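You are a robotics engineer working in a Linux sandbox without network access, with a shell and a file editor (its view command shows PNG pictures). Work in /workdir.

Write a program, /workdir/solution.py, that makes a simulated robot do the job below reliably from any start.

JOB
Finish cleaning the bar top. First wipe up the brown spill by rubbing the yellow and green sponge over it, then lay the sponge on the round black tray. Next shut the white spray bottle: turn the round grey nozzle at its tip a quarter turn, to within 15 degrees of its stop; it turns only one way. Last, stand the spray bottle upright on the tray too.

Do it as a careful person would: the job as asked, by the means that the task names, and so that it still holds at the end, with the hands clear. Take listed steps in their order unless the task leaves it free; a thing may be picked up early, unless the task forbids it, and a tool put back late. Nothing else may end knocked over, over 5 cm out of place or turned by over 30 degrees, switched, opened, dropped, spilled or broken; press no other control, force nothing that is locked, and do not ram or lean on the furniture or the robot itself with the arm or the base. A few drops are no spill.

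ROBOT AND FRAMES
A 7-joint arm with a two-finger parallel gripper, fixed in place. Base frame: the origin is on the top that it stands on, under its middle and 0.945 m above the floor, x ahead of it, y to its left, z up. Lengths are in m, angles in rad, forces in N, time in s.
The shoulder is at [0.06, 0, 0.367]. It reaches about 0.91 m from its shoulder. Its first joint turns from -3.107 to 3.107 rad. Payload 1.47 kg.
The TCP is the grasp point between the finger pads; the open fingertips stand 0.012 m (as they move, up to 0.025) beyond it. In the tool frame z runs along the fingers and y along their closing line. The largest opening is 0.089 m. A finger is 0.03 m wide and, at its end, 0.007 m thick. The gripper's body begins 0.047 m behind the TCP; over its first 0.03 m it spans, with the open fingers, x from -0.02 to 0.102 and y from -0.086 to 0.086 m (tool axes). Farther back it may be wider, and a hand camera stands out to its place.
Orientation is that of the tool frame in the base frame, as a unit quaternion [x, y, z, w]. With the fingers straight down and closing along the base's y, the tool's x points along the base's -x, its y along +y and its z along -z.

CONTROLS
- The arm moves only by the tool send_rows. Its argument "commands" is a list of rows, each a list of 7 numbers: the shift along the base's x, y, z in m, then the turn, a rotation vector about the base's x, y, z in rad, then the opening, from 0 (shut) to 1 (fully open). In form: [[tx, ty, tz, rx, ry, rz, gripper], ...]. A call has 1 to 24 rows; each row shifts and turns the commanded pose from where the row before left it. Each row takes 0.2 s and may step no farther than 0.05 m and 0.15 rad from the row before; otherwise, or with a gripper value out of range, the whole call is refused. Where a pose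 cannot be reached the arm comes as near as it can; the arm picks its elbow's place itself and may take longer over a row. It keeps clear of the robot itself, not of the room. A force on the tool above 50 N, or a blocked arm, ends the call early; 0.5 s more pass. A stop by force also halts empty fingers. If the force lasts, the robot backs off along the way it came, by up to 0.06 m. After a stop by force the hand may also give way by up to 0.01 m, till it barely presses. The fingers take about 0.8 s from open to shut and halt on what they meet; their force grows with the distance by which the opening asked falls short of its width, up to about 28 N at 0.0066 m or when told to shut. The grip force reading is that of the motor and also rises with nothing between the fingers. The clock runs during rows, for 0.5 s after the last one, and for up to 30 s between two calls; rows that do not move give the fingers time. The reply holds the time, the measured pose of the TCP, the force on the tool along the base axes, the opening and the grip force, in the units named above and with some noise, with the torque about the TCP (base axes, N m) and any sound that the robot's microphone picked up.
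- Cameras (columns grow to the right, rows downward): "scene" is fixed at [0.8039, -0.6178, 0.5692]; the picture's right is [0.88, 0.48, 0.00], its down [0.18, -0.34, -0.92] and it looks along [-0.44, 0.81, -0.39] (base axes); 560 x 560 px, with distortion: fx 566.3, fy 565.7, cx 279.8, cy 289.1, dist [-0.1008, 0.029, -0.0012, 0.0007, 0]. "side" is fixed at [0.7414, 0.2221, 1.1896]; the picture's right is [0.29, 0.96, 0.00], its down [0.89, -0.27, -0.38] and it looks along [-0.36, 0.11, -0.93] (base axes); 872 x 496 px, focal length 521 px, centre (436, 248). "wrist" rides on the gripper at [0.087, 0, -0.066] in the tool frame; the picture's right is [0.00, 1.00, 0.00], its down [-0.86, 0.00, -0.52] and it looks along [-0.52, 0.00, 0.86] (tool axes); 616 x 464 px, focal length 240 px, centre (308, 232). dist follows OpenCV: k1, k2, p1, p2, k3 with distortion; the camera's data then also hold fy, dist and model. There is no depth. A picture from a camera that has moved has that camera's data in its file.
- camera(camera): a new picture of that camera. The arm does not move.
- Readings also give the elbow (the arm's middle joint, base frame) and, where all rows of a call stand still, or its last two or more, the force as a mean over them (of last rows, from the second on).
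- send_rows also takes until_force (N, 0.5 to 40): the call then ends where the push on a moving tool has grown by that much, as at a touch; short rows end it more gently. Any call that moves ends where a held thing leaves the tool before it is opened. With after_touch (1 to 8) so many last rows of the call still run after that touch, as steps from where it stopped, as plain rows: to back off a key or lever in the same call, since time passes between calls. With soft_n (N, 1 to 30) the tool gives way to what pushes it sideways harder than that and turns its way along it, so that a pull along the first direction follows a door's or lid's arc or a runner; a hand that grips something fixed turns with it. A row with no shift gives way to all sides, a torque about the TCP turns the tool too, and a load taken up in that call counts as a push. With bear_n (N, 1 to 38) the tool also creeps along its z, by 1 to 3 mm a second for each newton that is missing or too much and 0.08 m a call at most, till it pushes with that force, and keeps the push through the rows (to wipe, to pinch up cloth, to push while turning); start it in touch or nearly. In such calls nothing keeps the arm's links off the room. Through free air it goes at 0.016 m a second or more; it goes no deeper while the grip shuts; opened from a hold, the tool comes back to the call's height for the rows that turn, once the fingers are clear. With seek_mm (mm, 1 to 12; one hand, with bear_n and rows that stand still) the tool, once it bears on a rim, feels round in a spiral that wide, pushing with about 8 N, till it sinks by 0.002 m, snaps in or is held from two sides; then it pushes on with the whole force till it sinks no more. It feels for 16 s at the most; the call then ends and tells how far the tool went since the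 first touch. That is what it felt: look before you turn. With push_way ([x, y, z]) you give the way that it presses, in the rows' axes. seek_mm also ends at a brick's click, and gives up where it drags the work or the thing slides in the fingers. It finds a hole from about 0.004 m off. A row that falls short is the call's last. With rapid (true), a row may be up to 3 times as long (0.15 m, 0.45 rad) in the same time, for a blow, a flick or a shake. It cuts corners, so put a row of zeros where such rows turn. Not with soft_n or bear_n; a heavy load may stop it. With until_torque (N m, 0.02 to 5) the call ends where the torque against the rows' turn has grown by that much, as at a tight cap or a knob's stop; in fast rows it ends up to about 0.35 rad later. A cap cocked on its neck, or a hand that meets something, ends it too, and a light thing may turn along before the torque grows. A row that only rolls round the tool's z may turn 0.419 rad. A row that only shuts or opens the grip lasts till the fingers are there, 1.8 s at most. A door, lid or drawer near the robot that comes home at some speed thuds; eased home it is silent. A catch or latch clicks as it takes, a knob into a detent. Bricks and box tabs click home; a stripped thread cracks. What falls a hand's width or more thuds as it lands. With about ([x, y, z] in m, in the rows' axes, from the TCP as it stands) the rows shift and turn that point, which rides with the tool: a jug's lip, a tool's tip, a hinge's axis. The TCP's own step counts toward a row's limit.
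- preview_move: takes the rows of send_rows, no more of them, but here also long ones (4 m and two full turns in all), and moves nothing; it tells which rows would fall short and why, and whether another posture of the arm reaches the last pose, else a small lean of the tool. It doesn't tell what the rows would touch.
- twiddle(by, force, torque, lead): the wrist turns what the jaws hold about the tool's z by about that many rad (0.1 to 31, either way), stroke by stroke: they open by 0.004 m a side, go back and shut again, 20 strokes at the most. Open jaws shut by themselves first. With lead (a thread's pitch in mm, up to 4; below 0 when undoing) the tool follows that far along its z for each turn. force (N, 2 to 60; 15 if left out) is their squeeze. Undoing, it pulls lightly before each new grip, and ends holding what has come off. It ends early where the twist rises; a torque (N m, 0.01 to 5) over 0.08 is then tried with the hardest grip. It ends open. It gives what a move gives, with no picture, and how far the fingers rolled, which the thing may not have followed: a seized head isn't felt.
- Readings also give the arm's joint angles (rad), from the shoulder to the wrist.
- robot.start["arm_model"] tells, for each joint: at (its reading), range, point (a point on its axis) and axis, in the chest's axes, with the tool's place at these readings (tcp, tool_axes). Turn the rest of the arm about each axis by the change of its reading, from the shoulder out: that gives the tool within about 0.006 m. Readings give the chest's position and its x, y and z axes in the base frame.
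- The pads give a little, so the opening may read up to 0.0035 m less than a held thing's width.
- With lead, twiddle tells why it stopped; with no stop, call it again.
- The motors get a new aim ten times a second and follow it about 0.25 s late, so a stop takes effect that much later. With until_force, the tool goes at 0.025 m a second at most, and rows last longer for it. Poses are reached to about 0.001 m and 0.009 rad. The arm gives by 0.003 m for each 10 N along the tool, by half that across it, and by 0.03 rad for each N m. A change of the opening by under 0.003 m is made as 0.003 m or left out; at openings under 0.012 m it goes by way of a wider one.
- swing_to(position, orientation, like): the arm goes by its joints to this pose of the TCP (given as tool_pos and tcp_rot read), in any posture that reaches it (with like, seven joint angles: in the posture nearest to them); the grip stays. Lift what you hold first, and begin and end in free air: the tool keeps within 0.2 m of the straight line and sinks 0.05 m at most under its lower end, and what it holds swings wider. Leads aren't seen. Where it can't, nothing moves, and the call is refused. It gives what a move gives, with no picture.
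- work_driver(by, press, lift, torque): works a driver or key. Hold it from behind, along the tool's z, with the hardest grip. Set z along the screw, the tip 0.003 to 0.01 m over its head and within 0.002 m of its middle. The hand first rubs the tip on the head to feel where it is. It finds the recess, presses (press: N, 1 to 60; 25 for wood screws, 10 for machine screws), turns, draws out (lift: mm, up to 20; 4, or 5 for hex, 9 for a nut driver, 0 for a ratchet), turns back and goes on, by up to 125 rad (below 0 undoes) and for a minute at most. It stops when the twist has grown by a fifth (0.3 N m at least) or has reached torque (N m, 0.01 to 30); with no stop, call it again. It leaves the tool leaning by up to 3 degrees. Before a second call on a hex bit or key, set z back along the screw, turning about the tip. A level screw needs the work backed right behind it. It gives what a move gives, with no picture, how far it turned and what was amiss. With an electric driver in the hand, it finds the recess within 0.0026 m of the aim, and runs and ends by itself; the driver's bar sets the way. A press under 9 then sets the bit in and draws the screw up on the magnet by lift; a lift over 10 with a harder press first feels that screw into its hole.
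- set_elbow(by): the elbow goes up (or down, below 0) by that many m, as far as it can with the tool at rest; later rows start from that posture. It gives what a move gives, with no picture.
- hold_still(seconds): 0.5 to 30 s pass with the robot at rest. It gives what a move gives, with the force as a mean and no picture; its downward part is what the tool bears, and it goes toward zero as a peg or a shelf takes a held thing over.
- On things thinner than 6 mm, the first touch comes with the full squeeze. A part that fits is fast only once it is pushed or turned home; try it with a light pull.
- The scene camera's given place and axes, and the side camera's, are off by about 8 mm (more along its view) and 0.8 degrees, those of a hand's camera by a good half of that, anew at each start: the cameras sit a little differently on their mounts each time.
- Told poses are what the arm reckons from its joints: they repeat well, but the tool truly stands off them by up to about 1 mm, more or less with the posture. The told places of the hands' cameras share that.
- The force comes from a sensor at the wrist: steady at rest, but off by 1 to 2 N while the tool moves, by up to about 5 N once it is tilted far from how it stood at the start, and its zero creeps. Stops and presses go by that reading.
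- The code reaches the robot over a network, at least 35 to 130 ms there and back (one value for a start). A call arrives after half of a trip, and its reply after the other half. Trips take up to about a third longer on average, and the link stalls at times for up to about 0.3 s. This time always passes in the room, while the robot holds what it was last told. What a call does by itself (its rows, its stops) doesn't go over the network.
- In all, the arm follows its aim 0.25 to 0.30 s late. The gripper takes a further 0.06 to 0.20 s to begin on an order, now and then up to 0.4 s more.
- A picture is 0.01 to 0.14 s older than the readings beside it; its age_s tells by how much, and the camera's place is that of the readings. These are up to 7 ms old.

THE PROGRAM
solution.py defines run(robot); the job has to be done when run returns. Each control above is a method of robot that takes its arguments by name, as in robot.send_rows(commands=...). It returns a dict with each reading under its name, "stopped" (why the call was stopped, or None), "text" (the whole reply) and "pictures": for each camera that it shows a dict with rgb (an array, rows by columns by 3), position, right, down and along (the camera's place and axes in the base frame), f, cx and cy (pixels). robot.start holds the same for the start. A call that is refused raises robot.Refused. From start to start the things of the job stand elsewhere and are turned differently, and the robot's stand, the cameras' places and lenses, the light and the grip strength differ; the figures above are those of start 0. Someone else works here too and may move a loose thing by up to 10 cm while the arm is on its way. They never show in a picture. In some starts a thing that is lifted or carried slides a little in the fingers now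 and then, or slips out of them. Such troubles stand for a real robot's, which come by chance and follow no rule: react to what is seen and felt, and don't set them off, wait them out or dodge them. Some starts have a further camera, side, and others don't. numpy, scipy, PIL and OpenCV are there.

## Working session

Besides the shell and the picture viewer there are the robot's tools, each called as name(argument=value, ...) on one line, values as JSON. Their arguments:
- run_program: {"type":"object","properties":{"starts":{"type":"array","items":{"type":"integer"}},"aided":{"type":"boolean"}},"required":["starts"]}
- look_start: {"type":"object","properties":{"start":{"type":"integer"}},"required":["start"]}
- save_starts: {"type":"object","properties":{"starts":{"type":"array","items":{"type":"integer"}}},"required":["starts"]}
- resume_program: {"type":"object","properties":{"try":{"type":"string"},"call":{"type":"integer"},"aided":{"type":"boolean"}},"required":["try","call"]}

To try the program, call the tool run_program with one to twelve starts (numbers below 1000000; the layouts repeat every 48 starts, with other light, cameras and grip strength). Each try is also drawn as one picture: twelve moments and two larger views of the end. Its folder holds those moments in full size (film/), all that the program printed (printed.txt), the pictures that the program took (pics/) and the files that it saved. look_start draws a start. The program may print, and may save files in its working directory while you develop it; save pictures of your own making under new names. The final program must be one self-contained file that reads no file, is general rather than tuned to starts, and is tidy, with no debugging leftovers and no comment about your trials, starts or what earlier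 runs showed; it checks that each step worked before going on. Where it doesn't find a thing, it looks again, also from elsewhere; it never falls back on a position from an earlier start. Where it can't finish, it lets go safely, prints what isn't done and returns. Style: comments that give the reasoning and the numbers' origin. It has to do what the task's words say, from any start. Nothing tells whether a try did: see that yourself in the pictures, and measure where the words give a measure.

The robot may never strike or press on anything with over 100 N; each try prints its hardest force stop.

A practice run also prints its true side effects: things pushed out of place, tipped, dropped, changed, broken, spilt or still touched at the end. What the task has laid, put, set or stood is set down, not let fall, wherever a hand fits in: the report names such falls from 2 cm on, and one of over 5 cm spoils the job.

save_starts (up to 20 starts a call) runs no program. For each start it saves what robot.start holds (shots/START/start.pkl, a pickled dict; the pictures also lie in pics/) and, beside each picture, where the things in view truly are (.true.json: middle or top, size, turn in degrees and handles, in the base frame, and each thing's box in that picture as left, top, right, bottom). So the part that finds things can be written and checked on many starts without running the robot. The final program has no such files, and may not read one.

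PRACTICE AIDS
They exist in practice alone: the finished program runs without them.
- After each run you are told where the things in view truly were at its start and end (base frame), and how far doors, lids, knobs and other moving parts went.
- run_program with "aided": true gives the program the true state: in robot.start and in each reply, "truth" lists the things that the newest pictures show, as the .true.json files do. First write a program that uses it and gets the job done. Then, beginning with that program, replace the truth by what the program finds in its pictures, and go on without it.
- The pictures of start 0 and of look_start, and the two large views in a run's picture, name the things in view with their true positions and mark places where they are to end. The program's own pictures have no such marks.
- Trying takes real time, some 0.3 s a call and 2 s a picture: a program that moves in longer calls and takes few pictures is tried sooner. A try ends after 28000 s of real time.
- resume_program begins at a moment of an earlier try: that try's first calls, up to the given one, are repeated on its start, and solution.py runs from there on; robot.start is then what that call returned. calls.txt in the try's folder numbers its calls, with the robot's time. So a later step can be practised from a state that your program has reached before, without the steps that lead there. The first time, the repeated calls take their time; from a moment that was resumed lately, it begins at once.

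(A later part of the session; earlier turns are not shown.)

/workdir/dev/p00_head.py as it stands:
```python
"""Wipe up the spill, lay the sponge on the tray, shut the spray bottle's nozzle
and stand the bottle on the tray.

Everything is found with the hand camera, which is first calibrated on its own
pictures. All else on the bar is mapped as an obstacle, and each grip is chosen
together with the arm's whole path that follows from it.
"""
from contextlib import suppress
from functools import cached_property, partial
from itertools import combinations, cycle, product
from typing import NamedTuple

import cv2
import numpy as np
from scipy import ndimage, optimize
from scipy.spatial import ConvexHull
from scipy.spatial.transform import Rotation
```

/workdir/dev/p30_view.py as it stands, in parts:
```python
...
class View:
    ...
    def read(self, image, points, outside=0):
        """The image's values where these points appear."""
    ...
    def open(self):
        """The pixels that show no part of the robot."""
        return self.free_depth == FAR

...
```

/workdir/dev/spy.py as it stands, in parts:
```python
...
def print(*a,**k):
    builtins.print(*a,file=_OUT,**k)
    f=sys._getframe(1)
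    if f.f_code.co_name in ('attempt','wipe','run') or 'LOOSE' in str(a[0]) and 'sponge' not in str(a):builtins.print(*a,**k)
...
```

```bash
cd /workdir; ls runs | tail -8; for d in runs/020_*; do if grep -q "drop_bottle', 0.7" $d/spy.txt; then echo $d; awk '/drop_bottle/{f=1} f{print; n++} n>32{exit}' $d/spy.txt | cut -c1-230; fi; done; grep -n "COLLAR_Z" dev/p3*.py dev/p5*job.py; cat dev/pv.py
```

```text
019_start227
019_start25
020_start1000
020_start1001
020_start1002
020_start1011
020_start1013
020_start1017
runs/020_start1011
FAULT ('drop_bottle', 0.7, 0.045)
      TRUTH moved spray bottle [0.347, 0.071, 0.178] -> [0.402, -0.16, 0.178] 0
191 stand_bottle<attempt send_rows t 307.4 [0.4116, -0.1567, 0.2345] F [-0.4, -0.1, -8.6] M [-0.01, -0.01, 0.05] gap 0.0313 24.1   
      TRUTH moved spray bottle [0.402, -0.16, 0.178] -> [0.399, -0.153, 0.174] 0
192 stand_bottle<attempt send_rows t 308.7 [0.4116, -0.1566, 0.2333] F [-0.5, 0.0, -8.2] M [-0.04, -0.1, 0.05] gap 0.0453 0.1   
      TRUTH moved spray bottle [0.399, -0.153, 0.174] -> [0.401, -0.159, 0.175] 0
193 stand_bottle<attempt send_rows t 310.1 [0.4117, -0.1564, 0.2339] F [-0.5, -0.2, -2.4] M [-0.01, -0.06, 0.03] gap 0.032 22.9   
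      TRUTH moved spray bottle [0.401, -0.159, 0.175] -> [0.426, -0.264, 0.174] 0
194 stand_bottle<attempt send_rows t 312.7 [0.4367, -0.2618, 0.233] F [-0.5, 0.0, -2.4] M [-0.01, -0.04, 0.05] gap 0.032 24.3   
195 stand_bottle<attempt hold_still t 313.7 [0.4366, -0.2614, 0.2332] F [-0.4, 0.0, -2.3] M [0.0, -0.06, 0.04] gap 0.032 23.3   
196 stand_bottle<attempt hold_still t 314.8 [0.4366, -0.2614, 0.2331] F [-0.3, 0.0, -2.3] M [-0.01, -0.06, 0.03] gap 0.032 24.2   
stand_bottle: the bottle's weight is not on the hand
      TRUTH moved spray bottle [0.426, -0.264, 0.174] -> [0.426, -0.264, 0.139] 0
199 lower<let_go<attempt send_rows t 321.3 [0.4369, -0.2608, 0.1981] F [-0.7, 0.8, -0.3] M [-0.05, -0.03, -0.02] gap 0.032 24.1  stopped in row 18: the force on the tool changed by as much as was ask 
202 lower<let_go<attempt send_rows t 324.5 [0.4365, -0.2613, 0.1977] F [-0.7, 1.5, -0.4] M [0.03, 0.09, 0.01] gap 0.0308 23.9  stopped in row 3: the force on the tool changed by as much as was aske 
205 lower<let_go<attempt send_rows t 327.9 [0.4368, -0.2605, 0.1977] F [-0.1, 0.6, -0.1] M [0.02, 0.07, -0.01] gap 0.0308 23.4  stopped in row 3: the force on the tool changed by as much as was aske 
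208 leave_neck<let_go<attempt send_rows t 331.2 [0.4359, -0.261, 0.1978] F [-0.4, -0.1, -0.3] M [-0.03, 0.0, 0.03] gap 0.0391 0.1   
209 leave_neck<let_go<attempt send_rows t 331.9 [0.4369, -0.2608, 0.1922] F [-0.3, -0.4, -0.5] M [-0.05, 0.03, -0.01] gap 0.0391 0.1   
210 leave_neck<let_go<attempt send_rows t 333.1 [0.437, -0.2608, 0.1913] F [-0.3, -0.3, -0.4] M [-0.04, 0.01, -0.01] gap 0.046 0.2   
211 leave_neck<let_go<attempt send_rows t 333.9 [0.437, -0.261, 0.1865] F [-0.2, -0.1, -0.3] M [-0.03, 0.0, 0.01] gap 0.046 0.1   
212 leave_neck<let_go<attempt send_rows t 335.3 [0.4369, -0.261, 0.1864] F [-0.2, -0.1, -0.2] M [-0.02, -0.01, 0.02] gap 0.058 0.1   
213 leave_neck<let_go<attempt send_rows t 336.0 [0.4365, -0.2599, 0.183] F [-0.3, -0.2, -0.2] M [-0.02, -0.01, 0.01] gap 0.058 0.0   
214 leave_neck<let_go<attempt send_rows t 338.0 [0.4619, -0.2443, 0.1832] F [-0.4, -0.1, -0.5] M [-0.04, 0.02, 0.03] gap 0.058 0.1   
217 leave_neck<let_go<attempt send_rows t 341.7 [0.4949, -0.2219, 0.1826] F [-0.3, -0.3, -0.6] M [-0.06, 0.03, -0.01] gap 0.058 0.1   
    plan look_from 192 (48, 0.055, array([ 0.378,  0.772, -0.889,  1.076, -0.022,  1.88 ,  2.057])) 0.4s
218 look_from<overview<map_room swing_to t 343.2 [0.5393, -0.1943, 0.2811] F [0.3, 0.0, 0.2] M [0.01, -0.03, 0.0] gap 0.058 0.1 dq 0.003  
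219 look_from<overview<map_room swing_to t 344.4 [0.5593, -0.1709, 0.3905] F [0.1, -0.2, 0.2] M [0.02, -0.01, -0.01] gap 0.058 0.0 dq 0.006  
221 look_from<overview<map_room PIC 39 rss 504 peak 546
    plan look_from 192 (82, 0.055, array([-0.351,  0.703, -0.736,  0.869,  0.377,  2.028,  1.808])) 0.4s
222 look_from<overview<map_room swing_to t 347.1 [0.5208, -0.2652, 0.3959] F [-0.3, -0.1, -0.4] M [-0.02, -0.02, 0.0] gap 0.058 0.0 dq 0.003  
223 look_from<overview<map_room swing_to t 349.0 [0.4681, -0.3499, 0.4207] F [-0.1, 0.1, -0.3] M [-0.01, -0.01, -0.01] gap 0.058 0.1 dq 0.004  
225 look_from<overview<map_room PIC 40 rss 504 peak 546
    find_bottle (array([ 0.428, -0.267,  0.004]), 302.2, 'flat')
dev/p32_bottle.py:142:    grid = (level_grid(COLLAR_Z + guess.place[2], 0.004, guess.place, (0.2, 0.2)) if guess
dev/p32_bottle.py:143:            else level_grid(COLLAR_Z, 0.004))
dev/p32_bottle.py:151:        trials = [align_bottle(used, Thing(grid[i, j] - COLLAR_Z * EZ + back * heading(yaw), yaw), 0.012, 7)
import sys,pickle,glob,time,os
exec(''.join(open('/workdir/dev/'+f).read() for f in 'p00_head.py p10_arm.py p20_room.py truthworld.py p30_view.py'.split()+[f for f in ['p31_find.py','p32_bottle.py','p33_map.py'] if os.path.exists('/workdir/dev/'+f)]))
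np.set_printoptions(precision=4,suppress=True,linewidth=200)
RUNS=[f[:-8] for f in sorted(glob.glob('/workdir/runs/*/log.pkl')) if f.split('/')[3][:3]>='008']
def loadrun(d,cal=True):
    if not os.path.isdir(str(d)):d=[r for r in RUNS if r.endswith('start%s'%d) or str(d)==r.split('/')[-1]][-1]
    D=pickle.load(open(d+'/log.pkl','rb'));A=Arm(D['start']);M=Mount();V=[]
    for e in D['log']:
        pic=dict(e['pic'],rgb=cv2.imdecode(e['png'],1));v=View(pic,M,e.get('tool') or A.pose(e['q']),e['gap'],A.balls(np.array(e['q']),hand_balls(e['gap'])));v.e=e;v.who=e['who'];v.T=e['truth'];V.append(v)
    if cal:
        if os.path.exists(d+'/mount.npy'):M.error=np.load(d+'/mount.npy');M.balance(V[:10])
        else:M.calibrate(V[:10]);np.save(d+'/mount.npy',M.error)
    return A,M,V
def sheet(ims,cols,w,name='/workdir/dev/v.png'):
    ims=[cv2.resize(np.ascontiguousarray(i if i.ndim==3 else np.dstack([i]*3)).astype(np.uint8),(w,int(w*i.shape[0]/i.shape[1])),interpolation=cv2.INTER_AREA if w<i.shape[1] else cv2.INTER_NEAREST) for i in ims]
    h=max(i.shape[0] for i in ims);S=np.zeros((h*-(-len(ims)//cols),w*cols,3),np.uint8)
    for k,i in enumerate(ims):S[k//cols*h:k//cols*h+i.shape[0],k%cols*w:k%cols*w+w]=i
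    cv2.imwrite(name,S[...,::-1])
def truebottle(v):
    W=TW(v.T);return Thing(W.b+(v.T['spray bottle']['centre'][2]-.135)*EZ*(v.T['spray bottle']['centre'][2]>.1375),W.by)
def drawb(v,b,r=70,k=3):
    u=np.round(v.project(b.to_base([-.012,0,.235]))).astype(int);I=np.pad(v.rgb,((r,r),(r,r),(0,0)))[max(u[1],0):max(u[1],0)+2*r,max(u[0],0):max(u[0],0)+2*r]
    if I.size==0:return np.zeros((2*r*k,2*r*k,3),np.uint8)
    I=cv2.resize(I,None,fx=k,fy=k,interpolation=cv2.INTER_CUBIC);P,n,i,o=bottle_edges(v,b)
    for p,c in zip(v.project(b.to_base(P)),i):cv2.circle(I,tuple(np.round((p-np.maximum(u,0)+r+.5)*k-.5).astype(int)),1,[0,(255,0,0),(255,0,255),(255,255,0)][c],-1)
    return I
```

```bash
cd /workdir/dev; cat p32*.py
```

```text
# ---------------------------------------------------------------- seeing the bottle

def rod(axis, middle, radius, ends):
    """Corners of a cylinder along x or z."""
    ring = radius * heading(np.arange(20) * np.pi / 10)
    ring = ring if axis is EZ else ring[:, [2, 0, 1]]
    return np.concatenate([middle + ring + end * axis for end in ends])


def slab(outline, half_width, bevel):
    """Corners of a flat part with this side outline (x, z) and bevelled edges, given in mm."""
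    outline = np.array(outline)
    inner = outline - bevel * np.sign(outline - outline.mean(0))
    return np.array([(x, side * y, z) for side in (-1, 1)
                     for ring, y in ((outline, half_width - bevel), (inner, half_width)) for x, z in ring]) / 1000


WHITE, GREY, TEAL = 1, 2, 3
# The bottle's upper half as convex parts, traced from rectified close views.
BOTTLE_PARTS = [(colour, corners, ConvexHull(corners).equations) for colour, corners in (
    (GREY, rod(EX, NOZZLE_Z * EZ, NOZZLE_RADIUS, (NOZZLE_TIP, NOZZLE_ROOT))),
    (WHITE, slab([(-43, 247.3), (-43, 268.8), (18.5, 267), (30.5, 260), (37, 236), (-10, 237)], 12, 2)),
    (WHITE, slab([(14, 238), (35, 244), (38.5, 230), (33, 227)], 12, 1)),
    (TEAL, rod(EZ, 0, 0.0102, (0.226, 0.24))),
    (TEAL, rod(EZ, 0, 0.0158, (0.209, 0.226))),
    (TEAL, slab([(-39.7, 246), (-31.5, 244), (-38.5, 222), (-45.5, 222)], 6.5, 1)),
    (TEAL, slab([(-45.5, 222), (-38.5, 222), (-38.5, 201.5), (-42.8, 201.5)], 6.5, 1)),
    (WHITE, rod(EZ, 0, 0.0135, (0.18, 0.209))))]


def bottle_colours(view, bottle, pixels):
    """The colour of the model that each pixel's ray meets first, or 0."""
    origin, axes = view.pose
    start, rays = bottle.to_own(origin), view.own_rays(pixels) @ axes.T @ turn(EZ, bottle.yaw)
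    colours, nearest = np.zeros(len(rays), int), np.full(len(rays), np.inf)
    for colour, _, planes in BOTTLE_PARTS:
        rate = rays @ planes[:, :3].T + 1e-12
        far = -(planes[:, :3] @ start + planes[:, 3]) / rate
        enters, leaves = np.where(rate < 0, far, 0).max(1), np.where(rate > 0, far, np.inf).min(1)
        hit = (enters < leaves) & (enters < nearest)
        colours[hit], nearest[hit] = colour, enters[hit]
    return colours


def bottle_edges(view, bottle):
    """Points on the model's outlines that this view should show (bottle's frame),
    their outward normals in the picture, and the colours inside and outside."""
    points, normals, own = [], [], []
    for colour, corners, _ in BOTTLE_PARTS:
        pixels = view.project(bottle.to_base(corners))
        hull = cv2.convexHull(pixels.astype(np.float32), returnPoints=False)[:, 0]
        hull = np.append(hull, hull[0])
        sides = np.diff(pixels[hull], axis=0)
        length = np.concatenate([[0], np.linalg.norm(sides, axis=1).cumsum()])
        at = np.arange(0.5, length[-1], max(2.5, length[-1] / 100))
        points.append(np.column_stack([np.interp(at, length, c) for c in corners[hull].T]))
        normals.append(unit(sides[np.searchsorted(length, at) - 1, ::-1] * [1, -1]))
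        own += [colour] * len(at)
    points, normals = np.concatenate(points), np.concatenate(normals)
    pixels = view.project(bottle.to_base(points))
    inside, outside = (bottle_colours(view, bottle, pixels + side * normals) for side in (-0.5, 0.5))
    shown = (inside == own) & (outside != own) & (points[:, 2] > NECK_Z - 0.003) & view.shows(bottle.to_base(points))
    return points[shown], normals[shown], inside[shown], outside[shown]


def edge_strengths(view, pixels, normals, inside, outside, offsets):
    """How much like the model's edge the picture looks, from 0 to 1, at these
    offsets along each normal: a change of teal the right way round where the
    model has one, else any step in lightness or tint."""
    line = pixels[:, None] + offsets[:, None] * normals[:, None]
    within, beyond = (cv2.remap(view.edge_layers, (line + side * normals[:, None]).astype(np.float32), None,
                                cv2.INTER_LINEAR, borderMode=cv2.BORDER_REPLICATE) for side in (-1, 1))
    step = within - beyond
    teal = ((inside == TEAL) * 1.0 - (outside == TEAL))[:, None]
    plain = np.linalg.norm(step[..., :3], axis=-1)
    return np.where(teal != 0, np.clip(teal * step[..., 3], 0, 1) ** 0.5 * plain / (plain + 0.15),
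                    plain / (plain + 0.1))


def align_bottle(views, bottle, reach, count, ways=(EX, EY)):
    """The pose within `reach` metres along two ways (and as far round, at the nozzle)
    whose outlines lie best on the pictures' edges, and the sum of their strengths."""
    def moved(by):
        return Thing(bottle.place + by[:2] @ ways, bottle.yaw + by[2] / 0.045)

    moves = np.array(list(product(np.linspace(-reach, reach, count), repeat=3)))
    total = np.zeros(len(moves))
    for view in views:
        points, normals, inside, outside = bottle_edges(view, bottle)
        if len(points):
            pixels = view.project(bottle.to_base(points))
            rates = [((view.project(moved(by).to_base(points)) - pixels) * normals).sum(1) / 1e-4
                     for by in 1e-4 * np.eye(3)]
            shifts = np.round(4 * moves @ rates).astype(int)
            most = abs(shifts).max()
            table = edge_strengths(view, pixels, normals, inside, outside, np.arange(-most, most + 1) / 4)
            # A coarse search must not step over an edge.
            table = ndimage.maximum_filter1d(table, 1 + 2 * int(0.5 * most / count), axis=1)
            total += table[np.arange(len(points)), shifts + most].sum(1)
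    best = (total * (1 - 0.02 * np.linalg.norm(moves / reach, axis=1))).argmax()
    return moved(moves[best]), total[best]


def as_seen(view, bottle):
    """The pose shifted across the line of sight, by up to 0.004 m, to suit this one
    view. That takes out what is left of the errors of the camera and the arm."""
    ways = tool_frame(bottle.place + NOZZLE_Z * EZ - view.pose[0], view.pose[1][:, 0]).T[:2]
    for reach in (0.003, 0.001):
        bottle, _ = align_bottle([view], bottle, reach, 9, ways)
    return bottle


def bottle_match(views, bottle):
    """How well the pictures bear a pose out: the mean strength of its edges, marked
    down where too little of its teal is teal, or of its white is white. A true pose
    scores 0.6 to 0.8, chance edges about 0.3."""
    strengths, shares = [], {TEAL: [], WHITE: []}
    for view in views:
        points, normals, inside, outside = bottle_edges(view, bottle)
        if len(points):
            pixels = view.project(bottle.to_base(points))
            strengths += list(edge_strengths(view, pixels, normals, inside, outside, np.linspace(-1, 1, 5)).max(1))
            broad = bottle_colours(view, bottle, pixels - 3.5 * normals) == inside
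            for colour, image in ((TEAL, view.teal), (WHITE, view.white)):
                deeper = (pixels - 1.5 * normals)[broad & (inside == colour)]
                shares[colour] += list(ndimage.map_coordinates(image, deeper.T[::-1], order=1))
    if len(strengths) < 60:
        return 0.0
    return np.mean(strengths) * np.prod([min(1, np.mean(share) / 0.6) for share in shares.values() if len(share) > 8])


def fit_bottle(views, guess):
    """The bottle's exact pose, if it stands within about 0.015 m of the guess."""
    for reach, count in ((0.012, 13), (0.004, 9), (0.0012, 9)):
        guess, _ = align_bottle(views, guess, reach, count)
    return guess if bottle_match(views, guess) > 0.5 else None


def find_bottle(views, guess=None):
    """Look for teal at the collar's height, where the views agree on it, and try
    the model there in all headings. The label, a can and a dish are teal too."""
    grid = (level_grid(COLLAR_Z + guess.place[2], 0.004, guess.place, (0.2, 0.2)) if guess
            else level_grid(COLLAR_Z, 0.004))
    teal = ndimage.gaussian_filter(votes(views, "teal", grid)[0], 2)
    peaks = np.argwhere((teal == ndimage.maximum_filter(teal, 7)) & (teal > 0.25 * teal.max()) & (teal > 0.1))
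    starts = [(guess, views)] if guess else []
    for i, j in sorted(peaks, key=lambda p: -teal[tuple(p)])[:8]:
        round_it = grid[max(i - 4, 0):i + 5, max(j - 4, 0):j + 5]
        used = sorted(views, key=lambda v: -(v.read(v.teal, round_it) * v.shows(round_it)).sum())[:4]
        # The peak lies on the collar, or is drawn towards the trigger.
        trials = [align_bottle(used, Thing(grid[i, j] - COLLAR_Z * EZ + back * heading(yaw), yaw), 0.012, 7)
                  for yaw, back in product(np.arange(20) * np.pi / 10, (0, 0.022))]
        starts += [(start, used) for start, _ in sorted(trials, key=lambda trial: -trial[1])[:3]]
    fits = [(fit_bottle(used, start), used) for start, used in starts]
    return max((fit for fit in fits if fit[0]), key=lambda fit: bottle_match(fit[1], fit[0]), default=[None])[0]


def nozzle_scores(views, bottle):
    """How well the views bear out each angle, in degrees from 0 (shut) to 90
    (open). The grey nozzle has two white labels, 28 degrees wide and a quarter
    turn apart: OFF is on top when it is shut, SPRAY when it is open. Each edge
    of theirs that is in sight counts for an angle if it is there, else against."""
    round_it = np.arange(-150, 151)               # from the top towards +y
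    normals = heading(np.radians(round_it))[:, [2, 1, 0]]
    along = np.linspace(NOZZLE_TIP + 0.002, NOZZLE_ROOT - 0.003, 12)[:, None, None] * EX
    angles, scores = np.arange(91), np.zeros(91)
    for view in views:
        points = as_seen(view, bottle).to_base(along + NOZZLE_Z * EZ + (NOZZLE_RADIUS + 0.0005) * normals)
        facing = (unit(view.pose[0] - points[6]) * (normals @ turn(EZ, bottle.yaw).T)).sum(1)
        weight = ndimage.minimum_filter1d(ramp(facing, 0.25, 0.6) * view.shows(points[6]), 17)
        light = np.percentile(view.read(view.edge_layers[..., 0], points), 70, axis=0)
        light = ndimage.uniform_filter1d(light, 9)
        rise = np.roll(light, -7) - np.roll(light, 7)
        for middle, side in product((0, 90), (-1, 1)):
            edge = middle - angles + 14 * side - round_it[0]
            scores += weight[edge] * (np.tanh(-side * rise[edge] / 0.2) - 0.35)
    return scores
```

```bash
cd /workdir; for d in runs/020_start1011 runs/019_start226; do echo $d; awk '/plan stand_bottle/{f=1} f{print; n++} n>34{exit}' $d/spy.txt | cut -c1-210 | grep -v "TRUTH"; done
```

```text
runs/020_start1011
    plan stand_bottle 1848 (517, 0.054, array([ 0.839,  1.347, -0.675,  1.073,  0.096,  2.399,  2.556])) 3.6s
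132 stand_bottle<attempt send_rows t 212.6 [0.291, 0.0869, 0.3855] F [0.2, -0.2, -0.4] M [0.06, 0.03, 0.01] gap 0.058 0.0   
133 stand_bottle<attempt swing_to t 214.6 [0.3116, 0.0544, 0.4211] F [0.0, -0.4, -0.6] M [0.03, 0.01, 0.01] gap 0.058 0.1 dq 0.015  
134 stand_bottle<attempt swing_to t 216.6 [0.3435, 0.085, 0.4267] F [-0.1, -0.5, -0.6] M [-0.01, 0.01, 0.01] gap 0.058 0.0 dq 0.002  
135 stand_bottle<attempt swing_to t 218.7 [0.3908, 0.1276, 0.3464] F [-0.2, -0.2, -0.4] M [-0.02, -0.01, 0.02] gap 0.058 0.0 dq 0.003  
136 stand_bottle<attempt swing_to t 220.7 [0.4032, 0.1183, 0.1796] F [-0.2, -0.1, -0.4] M [-0.04, 0.02, 0.02] gap 0.058 0.1 dq 0.002  
137 stand_bottle<attempt send_rows t 221.5 [0.4027, 0.1193, 0.1785] F [0.1, -0.1, -0.4] M [-0.03, 0.01, -0.01] gap 0.058 0.0   
138 bottle_in_place<stand_bottle<attempt hold_still t 222.5 [0.4027, 0.1193, 0.1786] F [0.0, -0.1, -0.4] M [-0.04, 0.01, 0.0] gap 0.058 0.1   
139 bottle_in_place<stand_bottle<attempt PIC 29 rss 457 peak 482
    match 0.19
    find_bottle (array([0.349, 0.069, 0.   ]), 301.1, 'flat')
stand_bottle: the bottle has been moved
    plan look_from 192 (95, 0.055, array([ 0.692,  0.501, -0.878,  1.337,  0.297,  2.06 ,  2.431])) 0.5s
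140 look_from<overview<map_room swing_to t 225.3 [0.4606, 0.097, 0.2863] F [-0.2, -0.2, -0.3] M [-0.03, -0.02, 0.0] gap 0.058 0.1 dq 0.004  
141 look_from<overview<map_room swing_to t 226.5 [0.4898, 0.0422, 0.4008] F [-0.3, -0.1, -0.2] M [-0.01, -0.04, -0.02] gap 0.058 0.0 dq 0.003  
143 look_from<overview<map_room PIC 30 rss 453 peak 482
    plan look_from 192 (11, 0.055, array([ 0.936,  0.641, -0.063,  1.238, -0.405,  2.06 ,  1.808])) 0.9s
144 look_from<overview<map_room swing_to t 229.4 [0.4653, 0.1593, 0.359] F [-0.5, -0.4, -1.3] M [-0.04, 0.01, 0.03] gap 0.058 0.1 dq 0.001  
145 look_from<overview<map_room swing_to t 230.7 [0.4234, 0.285, 0.3383] F [-0.2, -0.1, -0.6] M [-0.05, -0.01, 0.05] gap 0.058 0.0 dq 0.001  
147 look_from<overview<map_room PIC 31 rss 453 peak 482
    find_bottle (array([0.348, 0.068, 0.   ]), 304.1, 'flat')
    plan look_from 192 (102, 0.055, array([ 0.579,  0.487, -0.425,  1.496, -0.743,  1.651,  2.057])) 0.2s
148 look_from<overview<map_room swing_to t 235.4 [0.5901, -0.0632, 0.3942] F [-0.1, -0.4, -0.8] M [-0.05, 0.0, 0.04] gap 0.058 0.1 dq 0.003  
150 look_from<overview<map_room PIC 32 rss 453 peak 482
    plan look_from 192 (164, 0.055, array([ 0.463, -0.372, -0.818,  1.816, -0.542,  1.385,  2.057])) 0.4s
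151 look_from<overview<map_room swing_to t 238.0 [0.5233, -0.1858, 0.4887] F [-0.3, -0.1, -0.8] M [-0.04, -0.02, 0.04] gap 0.058 0.1 dq 0.002  
152 look_from<overview<map_room swing_to t 240.0 [0.4265, -0.2931, 0.5148] F [-0.3, -0.2, -0.4] M [0.02, -0.04, 0.02] gap 0.058 0.1 dq 0.007  
154 look_from<overview<map_room PIC 33 rss 453 peak 482
    find_sponge (array([ 0.526, -0.37 ,  0.004]), 167.9, 'flat')
    plan look_from 192 (164, 0.055, array([ 0.59 , -0.546, -0.674,  1.923, -0.66 ,  1.577,  2.431])) 0.3s
155 look_from<overview<see_tray swing_to t 252.8 [0.4063, -0.2126, 0.5146] F [0.4, -0.1, -0.5] M [0.01, 0.06, -0.01] gap 0.058 0.2 dq 0.016  
157 look_from<overview<see_tray PIC 34 rss 501 peak 546
    plan look_from 192 (54, 0.055, array([ 0.587,  0.281, -0.686,  1.688, -0.49 ,  1.436,  1.932])) 0.3s
158 look_from<overview<see_tray swing_to t 255.4 [0.4837, -0.1797, 0.4665] F [-0.3, -0.1, -0.8] M [-0.03, -0.02, 0.03] gap 0.058 0.1 dq 0.002  
159 look_from<overview<see_tray swing_to t 256.8 [0.5482, -0.1466, 0.3894] F [-0.1, -0.1, -0.3] M [-0.01, 0.0, 0.02] gap 0.058 0.1 dq 0.002  
runs/019_start226
    plan stand_bottle 1848 (975, 0.05, array([-1.574, -1.334,  2.675,  0.973, -0.181,  2.362,  2.556])) 3.0s
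129 stand_bottle<attempt send_rows t 223.1 [0.2852, 0.1569, 0.327] F [0.1, -0.4, -0.1] M [0.05, 0.01, -0.02] gap 0.0581 0.0   
130 stand_bottle<attempt swing_to t 225.2 [0.3782, 0.0602, 0.428] F [-0.2, -0.2, -0.2] M [0.04, -0.04, -0.01] gap 0.0581 0.2 dq 0.003  
131 stand_bottle<attempt swing_to t 226.8 [0.406, -0.0032, 0.5547] F [-0.1, 0.0, 0.0] M [0.01, -0.03, -0.01] gap 0.0581 0.2 dq 0.001  
132 stand_bottle<attempt swing_to t 228.2 [0.4189, -0.167, 0.341] F [-0.2, -0.4, 0.2] M [0.03, -0.02, -0.02] gap 0.0581 0.0 dq 0.002  
133 stand_bottle<attempt swing_to t 230.1 [0.5137, -0.174, 0.6317] F [-0.6, -0.2, -0.4] M [0.01, -0.12, 0.03] gap 0.0581 0.1 dq 0.002  
134 stand_bottle<attempt swing_to t 231.6 [0.5495, -0.0311, 0.8607] F [-0.6, -0.1, -0.3] M [0.01, -0.1, 0.03] gap 0.0581 0.0 dq 0.006  
135 stand_bottle<attempt swing_to t 233.1 [0.5567, 0.1507, 0.9851] F [-1.0, -0.2, -0.1] M [0.01, -0.06, 0.02] gap 0.0581 0.1 dq 0.003  
136 stand_bottle<attempt swing_to t 234.6 [0.5059, 0.2493, 1.0753] F [-0.7, -0.1, -0.1] M [0.0, -0.01, 0.01] gap 0.0581 0.1 dq 0.009  
137 stand_bottle<attempt swing_to t 237.2 [0.5091, 0.5124, 0.4584] F [-0.4, -0.1, -0.2] M [0.02, -0.07, 0.01] gap 0.0581 0.1 dq 0.007  
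138 stand_bottle<attempt swing_to t 238.9 [0.2413, 0.3489, 0.1801] F [-0.9, -0.3, -0.4] M [-0.08, -0.01, 0.13] gap 0.0581 0.0 dq 0.010  
139 stand_bottle<attempt send_rows t 240.6 [0.2391, 0.3496, 0.178] F [-0.8, 0.1, -0.3] M [-0.04, -0.01, 0.12] gap 0.0581 0.0   
140 bottle_in_place<stand_bottle<attempt hold_still t 241.6 [0.2391, 0.3496, 0.178] F [-0.9, 0.0, -0.3] M [-0.04, -0.01, 0.14] gap 0.0581 0.1   
141 bottle_in_place<stand_bottle<attempt PIC 29 rss 445 peak 482
    match 0.64
142 stand_bottle<attempt hold_still t 242.9 [0.2392, 0.3496, 0.178] F [-0.9, 0.0, -0.3] M [-0.04, -0.01, 0.14] gap 0.0581 0.0   
143 stand_bottle<attempt hold_still t 244.0 [0.2391, 0.3496, 0.178] F [-0.9, 0.0, -0.2] M [-0.02, -0.01, 0.14] gap 0.0581 0.0   
144 stand_bottle<attempt send_rows t 246.4 [0.2421, 0.2796, 0.1792] F [-0.8, 0.1, -0.3] M [-0.05, -0.02, 0.12] gap 0.0581 0.1   
145 stand_bottle<attempt send_rows t 247.2 [0.2421, 0.2797, 0.1811] F [-0.8, 0.2, -0.4] M [-0.06, -0.03, 0.11] gap 0.0581 0.0   
146 stand_bottle<attempt send_rows t 248.8 [0.242, 0.2798, 0.181] F [-0.9, 0.2, -0.5] M [-0.09, -0.04, 0.13] gap 0.0461 0.0   
147 stand_bottle<attempt send_rows t 249.8 [0.2408, 0.2791, 0.1887] F [-0.9, -0.1, -0.4] M [-0.07, -0.02, 0.12] gap 0.0461 0.0   
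148 stand_bottle<attempt send_rows t 251.1 [0.2416, 0.2794, 0.1891] F [-1.0, 0.0, -0.5] M [-0.08, -0.01, 0.14] gap 0.0389 0.1   
149 stand_bottle<attempt send_rows t 252.5 [0.2419, 0.2795, 0.1891] F [0.7, 0.3, -0.1] M [-0.05, -0.01, 0.15] gap 0.0331 23.1   
150 stand_bottle<attempt send_rows t 253.9 [0.2412, 0.2789, 0.2344] F [-1.0, -0.2, -8.6] M [-0.03, -0.02, 0.16] gap 0.0312 23.0   
151 stand_bottle<attempt hold_still t 255.0 [0.2413, 0.279, 0.2343] F [-1.0, 0.0, -8.5] M [0.0, -0.02, 0.15] gap 0.0312 22.4   
152 stand_bottle<attempt hold_still t 256.1 [0.2413, 0.279, 0.2343] F [-1.0, -0.1, -8.4] M [0.0, -0.03, 0.15] gap 0.0312 23.0   
153 stand_bottle<attempt send_rows t 261.6 [0.4574, 0.1817, 0.2349] F [-0.9, 0.3, -8.4] M [0.02, -0.02, 0.14] gap 0.0312 22.7   
154 stand_bottle<attempt send_rows t 263.8 [0.5303, 0.1492, 0.2345] F [-1.0, 0.1, -8.1] M [0.05, -0.03, 0.15] gap 0.0312 23.4   
155 stand_bottle<attempt hold_still t 264.9 [0.53, 0.1488, 0.2348] F [-0.7, 0.1, -8.2] M [0.03, -0.02, 0.11] gap 0.0312 22.7   
156 stand_bottle<attempt hold_still t 265.9 [0.53, 0.1488, 0.2348] F [-0.8, 0.1, -8.3] M [0.03, -0.02, 0.13] gap 0.0312 23.6   
157 lower<let_go<stand_bottle hold_still t 267.0 [0.53, 0.1488, 0.2348] F [-0.9, -0.1, -8.3] M [0.02, -0.02, 0.13] gap 0.0312 22.8   
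158 lower<let_go<stand_bottle hold_still t 268.1 [0.53, 0.1488, 0.2348] F [-0.8, 0.1, -8.5] M [0.0, -0.03, 0.12] gap 0.0312 22.7   
159 lower<let_go<stand_bottle send_rows t 272.6 [0.5304, 0.1485, 0.1955] F [-0.4, -0.1, -4.2] M [-0.04, 0.06, 0.12] gap 0.0312 23.2  stopped in row 18: the force on the tool changed by as much as was ask 
160 lower<let_go<stand_bottle hold_still t 273.6 [0.5304, 0.1485, 0.1955] F [-0.8, -0.3, -5.1] M [-0.05, 0.07, 0.13] gap 0.0312 22.6   
161 lower<let_go<stand_bottle hold_still t 274.7 [0.5304, 0.1485, 0.1955] F [-0.8, -0.2, -5.3] M [-0.04, 0.07, 0.12] gap 0.0312 22.8   
```

```bash
cd /workdir; cat > dev/c60.py <<'E'
import re,glob,numpy as np
out=[]
for f in sorted(glob.glob('runs/0[12]*/spy.txt')):
    last=None;mx=0;mn=0
    for l in open(f):
        m=re.search(r'^(\d+) (\S+) (\w+) t .*? F \[(.*?)\]',l)
        if not m:continue
        F=np.array(eval(m[4]))
        if m[3]=='swing_to' and last is not None:
            mx=max(mx,np.linalg.norm(F-last));mn=max(mn,np.linalg.norm(F))
        last=F
    out.append((round(mx,1),round(mn,1),f.split('/')[1]))
print(sorted(out)[::-1][:14]);print(sorted(out,key=lambda o:-o[1])[:14])
E
python dev/c60.py; cat dev/p30*.py | sed -n 1,400p | grep -n "def \|class " ; sed -n '/^def find_tray/,/^def /p' dev/p31_find.py
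```

```text
[(np.float64(42.9), np.float64(42.5), '020_start1002'), (np.float64(8.6), np.float64(8.8), '020_start1013'), (np.float64(7.5), np.float64(8.1), '010_start100'), (np.float64(3.4), np.float64(3.3), '019_start225'), (np.float64(3.2), np.float64(5.0), '020_start1001'), (np.float64(2.8), np.float64(2.8), '019_start25'), (np.float64(2.6), np.float64(2.6), '019_start227'), (np.float64(2.3), np.float64(1.8), '017_start218'), (np.float64(2.2), np.float64(3.3), '019_start1010'), (np.float64(2.0), np.float64(1.6), '017_start220'), (np.float64(1.7), np.float64(2.8), '015_start208'), (np.float64(1.7), np.float64(1.6), '017_start215'), (np.float64(1.6), np.float64(1.9), '017_start223'), (np.float64(1.6), np.float64(1.7), '014_start148')]
[(np.float64(42.9), np.float64(42.5), '020_start1002'), (np.float64(8.6), np.float64(8.8), '020_start1013'), (np.float64(7.5), np.float64(8.1), '010_start100'), (np.float64(3.2), np.float64(5.0), '020_start1001'), (np.float64(2.2), np.float64(3.3), '019_start1010'), (np.float64(3.4), np.float64(3.3), '019_start225'), (np.float64(1.7), np.float64(2.8), '015_start208'), (np.float64(2.8), np.float64(2.8), '019_start25'), (np.float64(1.3), np.float64(2.6), '017_start214'), (np.float64(2.6), np.float64(2.6), '019_start227'), (np.float64(1.2), np.float64(2.5), '020_start1017'), (np.float64(1.4), np.float64(2.1), '017_start219'), (np.float64(1.5), np.float64(2.0), '020_start1000'), (np.float64(1.3), np.float64(1.9), '017_start222')]
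9:def ramp(values, zero, one):
13:def box_corners(low, high):
17:def tamed(misses, scale):
22:class Mount:
29:    def __init__(self):
34:    def correct(origin, axes, error):
37:    def calibrate(self, views):
54:        def misses(error):
80:    def balance(self, views):
84:        def brightest(pixels):
91:    def finger_misses(self, views):
115:        def misses(error):
123:class View:
126:    def __init__(self, picture, mount, tool, gap, robot_balls):
135:    def pose(self):
138:    def own_rays(self, pixels):
142:    def project(self, points):
147:    def onto(self, pixels, height):
153:    def read(self, image, points, outside=0):
162:    def level_picture(self, image, grid, height):
172:    def free_depth(self):
193:    def open(self):
197:    def shows(self, points):
202:    def tints(self):
219:    def green(self):
224:    def yellow(self):
229:    def teal(self):
234:    def brown(self):
240:    def white(self):
245:    def black(self):
250:    def floor(self):
255:    def past_fingers(self):
261:    def edge_layers(self):
266:    def spots(self):
def find_tray(views, near=None):
    """The place where a black disc of the tray's size fits best, with none round it."""
    step = 0.004
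    grid = level_grid(TRAY_RIM, step) if near is None else level_grid(TRAY_RIM, step, near.place, (0.36, 0.36))
    black, seen = votes(views, "black", grid)
    radius = level_distance(level_grid(0, step, (0, 0), (0.2, 0.2)), 0)
    inside, round_it = ramp(radius, TRAY_RADIUS + step / 2, TRAY_RADIUS - step / 2), radius < 0.2
    share = np.minimum(seen, 1) * (2 * black / np.maximum(seen, 1e-6) - 1)
    score = cv2.filter2D(share, -1, (2 * inside - 1) * round_it, borderType=cv2.BORDER_CONSTANT)
    if near is not None:
        # Where too little of the rim shows, the tray is taken to have stayed.
        score -= 1500 * level_distance(grid, near.place)
    place = grid.reshape(-1, 3)[score.argmax()] * [1, 1, 0]
    distance = level_distance(grid, place)
    within, ring = distance < TRAY_RADIUS, abs(distance - TRAY_RADIUS - 0.015) < 0.008
    if (np.minimum(seen, 1)[within].mean() > (0.6 if near is None else 0.15)
            and black[within].sum() > 0.6 * seen[within].sum() and black[ring].sum() <= 0.4 * seen[ring].sum()):
        return Thing(place)
    return None


def find_spill(views):
```

```bash
cd /workdir; python - <<'E'
import re,numpy as np
for f in ['runs/010_start100/spy.txt','runs/020_start1001/spy.txt','runs/019_start225/spy.txt']:
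    last=None;L=open(f).read().split('\n');print(f)
    for i,l in enumerate(L):
        m=re.search(r'^(\d+) (\S+) (\w+) t .*? F \[(.*?)\]',l)
        if not m:continue
        F=np.array(eval(m[4]))
        if m[3]=='swing_to' and last is not None and np.linalg.norm(F-last)>3:
            print('\n'.join(x[:200] for x in L[i-2:i+3]));print()
        last=F
E
sed -n 120,273p dev/p30*.py
```

```text
runs/010_start100/spy.txt
      TRUTH LOOSE sponge [0.639, -0.125, 0.02] -> [0.598, -0.101, 0.02] 
      TRUTH LOOSE spray bottle [0.669, -0.218, 0.143] -> [0.64, -0.16, 0.201] 22
165 look_from<overview<see_tray swing_to t 246.9 [0.663, -0.1626, 0.2676] F [0.1, 2.0, -7.9] M [-0.08, -0.29, 0.02] gap 0.0456 0.1 dq 0.08  
      TRUTH LOOSE spray bottle [0.64, -0.16, 0.201] -> [0.612, -0.132, 0.25] 21
166 look_from<overview<see_tray swing_to t 247.8 [0.634, -0.1349, 0.3172] F [0.5, 2.2, -7.5] M [-0.11, -0.28, 0.02] gap 0.0456 0.0 dq 0.08  

167 look_from<overview<see_tray swing_to t 248.8 [0.6184, -0.0578, 0.3631] F [0.8, 1.6, -7.8] M [-0.07, -0.27, -0.04] gap 0.0456 0.1 dq 0.09  
      TRUTH LOOSE spray bottle [0.598, -0.052, 0.296] -> [0.486, 0.125, 0.028] 91
168 look_from<overview<see_tray swing_to t 250.7 [0.6136, 0.0961, 0.3928] F [0.0, 0.7, -0.4] M [-0.09, -0.01, 0.0] gap 0.0456 0.0 dq 0.10  ['heard: thud, thud']
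170 look_from<overview<see_tray PIC 30
    plan look_from 192 (81, 0.055, array([-1.145,  0.929,  1.558,  1.079, -0.974,  1.84 ,  2.306])) 0.2s

runs/020_start1001/spy.txt
96 look_from<overview<map_room PIC 20 rss 449 peak 481
    plan look_from 192 (58, 0.055, array([ 0.943,  0.408,  0.436,  1.266, -0.421,  1.729,  1.184])) 0.3s
97 look_from<overview<map_room swing_to t 150.6 [0.2886, 0.4853, 0.4205] F [-1.1, 0.4, -0.1] M [-0.06, -0.16, 0.02] gap 0.078 0.0 dq 0.002  
99 look_from<overview<map_room PIC 21 rss 449 peak 481
    find_sponge (array([0.32 , 0.431, 0.   ]), 123.6, 'flat')

175 look_from<study_bottle<read_nozzle swing_to t 290.3 [0.2727, 0.2557, 0.4514] F [-1.8, 0.7, -0.8] M [-0.15, -0.24, 0.1] gap 0.042 0.0 dq 0.002  
176 look_from<study_bottle<read_nozzle swing_to t 291.8 [0.3013, 0.141, 0.4568] F [-1.2, 0.0, 0.1] M [-0.03, -0.16, 0.0] gap 0.042 0.2 dq 0.007  
177 look_from<study_bottle<read_nozzle swing_to t 293.3 [0.2461, 0.1713, 0.3654] F [0.9, -2.4, 0.7] M [0.26, 0.1, -0.01] gap 0.042 0.0 dq 0.008  
179 look_from<study_bottle<read_nozzle PIC 35 rss 501 peak 534
    find_bottle (array([0.221, 0.241, 0.   ]), 6.5, 'flat')

runs/019_start225/spy.txt
    plan stand_bottle 1848 (117, 0.054, array([-1.665, -1.19 ,  2.445,  1.472,  0.091,  2.203,  2.556])) 4.4s
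135 stand_bottle<attempt send_rows t 228.2 [0.2606, 0.0419, 0.3267] F [-2.9, 1.7, -0.4] M [-0.12, -0.25, -0.26] gap 0.0575 0.0   
136 stand_bottle<attempt swing_to t 230.3 [0.2376, -0.0429, 0.4586] F [-0.2, -0.3, -0.1] M [0.04, -0.03, -0.02] gap 0.0575 0.0 dq 0.003  
137 stand_bottle<attempt swing_to t 231.8 [0.1372, -0.0101, 0.6621] F [0.7, -1.5, 0.3] M [0.17, 0.04, -0.09] gap 0.0575 0.0 dq 0.001  
138 stand_bottle<attempt swing_to t 233.2 [0.1485, -0.0094, 0.6404] F [0.9, -0.4, 0.1] M [0.05, 0.04, -0.14] gap 0.0575 0.0 dq 0.002  

        return misses


class View:
    """One picture from the hand camera."""

    def __init__(self, picture, mount, tool, gap, robot_balls):
        self.rgb, self.mount = picture["rgb"], mount
        self.tool, self.gap, self.robot_balls = tool, gap, robot_balls
        self.f, self.centre = picture["f"], np.array([picture["cx"], picture["cy"]]) - 0.5
        axes = np.column_stack([picture[name] for name in ("right", "down", "along")])
        self.told = np.array(picture["position"], float), Rotation.from_matrix(axes).as_matrix()
        self.shape = self.rgb.shape[:2]

    @property
    def pose(self):
        return self.mount.correct(*self.told, self.mount.error)

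    def own_rays(self, pixels):
        flat = (np.asarray(pixels, float) - self.centre) / self.f
        return unit(np.concatenate([flat, np.ones_like(flat[..., :1])], -1))

    def project(self, points):
        origin, axes = self.pose
        own = (points - origin) @ axes
        return self.centre + self.f * own[..., :2] / np.maximum(own[..., 2:], 1e-3)

    def onto(self, pixels, height):
        """Where the pixels' rays meet a level plane."""
        origin, axes = self.pose
        rays = self.own_rays(pixels) @ axes.T
        return origin + rays * (height - origin[2]) / np.minimum(rays[..., 2:], -1e-3)

    def read(self, image, points, outside=0):
        """The image's values where these points appear."""
        pixels = np.clip(self.project(points), -9, 9999).astype(np.float32)
        table = np.zeros((-(-pixels[..., 0].size // 1000) * 1000, 2), np.float32)
        table[:pixels[..., 0].size] = pixels.reshape(-1, 2)
        values = cv2.remap(np.asarray(image, np.float32), table.reshape(-1, 1000, 2), None,
                           cv2.INTER_LINEAR, borderValue=(outside,) * 3)
        return values.reshape(-1, *image.shape[2:])[:pixels[..., 0].size].reshape(points.shape[:-1] + image.shape[2:])

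    def level_picture(self, image, grid, height):
        """The same for a whole level grid, raised to this height; but much faster."""
        origin, axes = self.pose
        first = grid[0, 0]
        own = np.array([grid[0, 1] - first, grid[1, 0] - first, first + height * EZ - origin]) @ axes
        lens = np.array([[self.f, 0, self.centre[0]], [0, self.f, self.centre[1]], [0, 0, 1]])
        return cv2.warpPerspective(image, lens @ own.T, grid.shape[1::-1],
                                   flags=cv2.INTER_LINEAR | cv2.WARP_INVERSE_MAP)

    @cached_property
    def free_depth(self):
        """How far each pixel sees before it meets the robot; FAR where it does not."""
        rays = self.own_rays(np.stack(np.indices(self.shape)[::-1], -1)).astype(np.float32)
        origin, axes = self.told
        depth = np.full(self.shape, FAR, np.float32)
        depth[int(self.project(self.tool[0] + self.tool[1] @ BODY_EDGE)[1]):] = 0
        for centre, radius in [*zip(*self.robot_balls), *COLUMN_BALLS]:
            own = (centre - origin) @ axes
            distance = np.linalg.norm(own)
            if distance > 0.03:
                behind = rays @ (own / distance).astype(np.float32) > np.sqrt(1 - ((radius + 0.004) / distance) ** 2)
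                depth[behind] = np.minimum(depth[behind], distance - radius)
        for box in (PLATE, ([*POLE - 0.03, 0.1], [*POLE + 0.03, 0.5])):
            outline = box_corners(*box)
            if ((outline - origin) @ axes[:, 2]).min() > 0.02:
                hull = cv2.convexHull(self.project(outline).astype(np.int32))
                behind = cv2.fillConvexPoly(np.zeros(self.shape, np.uint8), hull, 1) > 0
                depth[behind] = np.minimum(depth[behind], box_distance(origin, *box))
        return depth

    @cached_property
    def open(self):
        """The pixels that show no part of the robot."""
        return self.free_depth == FAR

    def shows(self, points):
        """Which points are in the picture, and not behind the robot."""
        return self.read(self.free_depth, points) > np.linalg.norm(points - self.pose[0], axis=-1)

    @cached_property
    def tints(self):
        """Lightness, log(green / red) and log(blue / green), against the bar top."""
        colour = (self.rgb / self.mount.bar_colour).astype(np.float32)
        # A burnt-out channel is brighter than it reads; it gets the brightest one's value.
        colour = np.where(self.rgb < BURNT, colour, colour.max(-1, keepdims=True))
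        red, green, blue = np.moveaxis(cv2.GaussianBlur(colour, (0, 0), 0.6) + 0.02, -1, 0)
        a, b = np.log(green / red), np.log(blue / green)
        # Brown loses its red first, which is then judged from its blue.
        brownish = (self.rgb[..., 0] >= BURNT) & (self.rgb[..., 1] < BURNT) & (b > -0.35)
        return green.copy(), np.where(brownish, np.minimum(a, 0.7 * b), a), b

    # The colours, each from 0 to 1. In the two tints the bar and all that is white,
    # grey or black lie at (0, 0) to (0.1, 0.1), the scourer near (0.5, -0.25), the
    # foam (-0.05, -0.5), the collar (0.8, 0.07), the spill (-0.17, -0.24), and the
    # floor (-0.2, -0.12) at a lightness of 0.3. The limits lie between these.

    @property
    def green(self):
        _, a, b = self.tints
        return ramp(a, 0.12, 0.3) * ramp(b, -0.04, -0.11)

    @property
    def yellow(self):
        _, a, b = self.tints
        return ramp(a - 0.8 * b, 0.1, 0.22) * ramp(b, -0.12, -0.25) * (1 - self.green)

    @cached_property
    def teal(self):
        light, a, b = self.tints
        return ramp(a, 0.17, 0.35) * ramp(b, -0.1, -0.04) * ramp(light, 0.06, 0.1)

    @property
    def brown(self):
        light, a, b = self.tints
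        return (ramp(b, -0.07, -0.15) * ramp(a, -0.04, -0.1) * ramp(a, -0.36, -0.28)
                * ramp(light, 0.4, 0.5) * (1 - self.yellow))

    @cached_property
    def white(self):
        light, a, b = self.tints
        return ramp(light, 0.35, 0.5) * ramp(np.hypot(a - 0.05, b - 0.05), 0.27, 0.17)

    @property
    def black(self):
        light, a, b = self.tints
        return ramp(light, 0.72, 0.58) * ramp(a + b, -0.14, -0.04) * ramp(a, 0.28, 0.2)

    @property
    def floor(self):
        light, a, b = self.tints
        return (light < 0.6) & (a + b < -0.05) & (a > -0.45) & (b > -0.4)

    @cached_property
    def past_fingers(self):
        """The open pixels, and those round the black fingers that are pale or coloured."""
        by_fingers = (self.free_depth > 0) & (self.free_depth < 0.13)
        return self.open | by_fingers & ((self.tints[0] > 0.65) | (self.green + self.yellow > 0.5))

    @cached_property
    def edge_layers(self):
        light, a, b = self.tints
        return np.dstack([np.log(light), a, b, self.teal])

    @cached_property
    def spots(self):
        """Rays to distinctive spots, and what each looks like."""
        grey = cv2.convertScaleAbs(cv2.cvtColor(self.rgb, cv2.COLOR_RGB2GRAY),
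                                   alpha=max(1, 210 / self.mount.bar_colour[1]))
        sift = cv2.SIFT_create(1500, contrastThreshold=0.012, enable_precise_upscale=True)
        spots, looks = sift.detectAndCompute(grey, self.open.astype(np.uint8))
        return self.own_rays(np.reshape([spot.pt for spot in spots], (-1, 2))), looks
```

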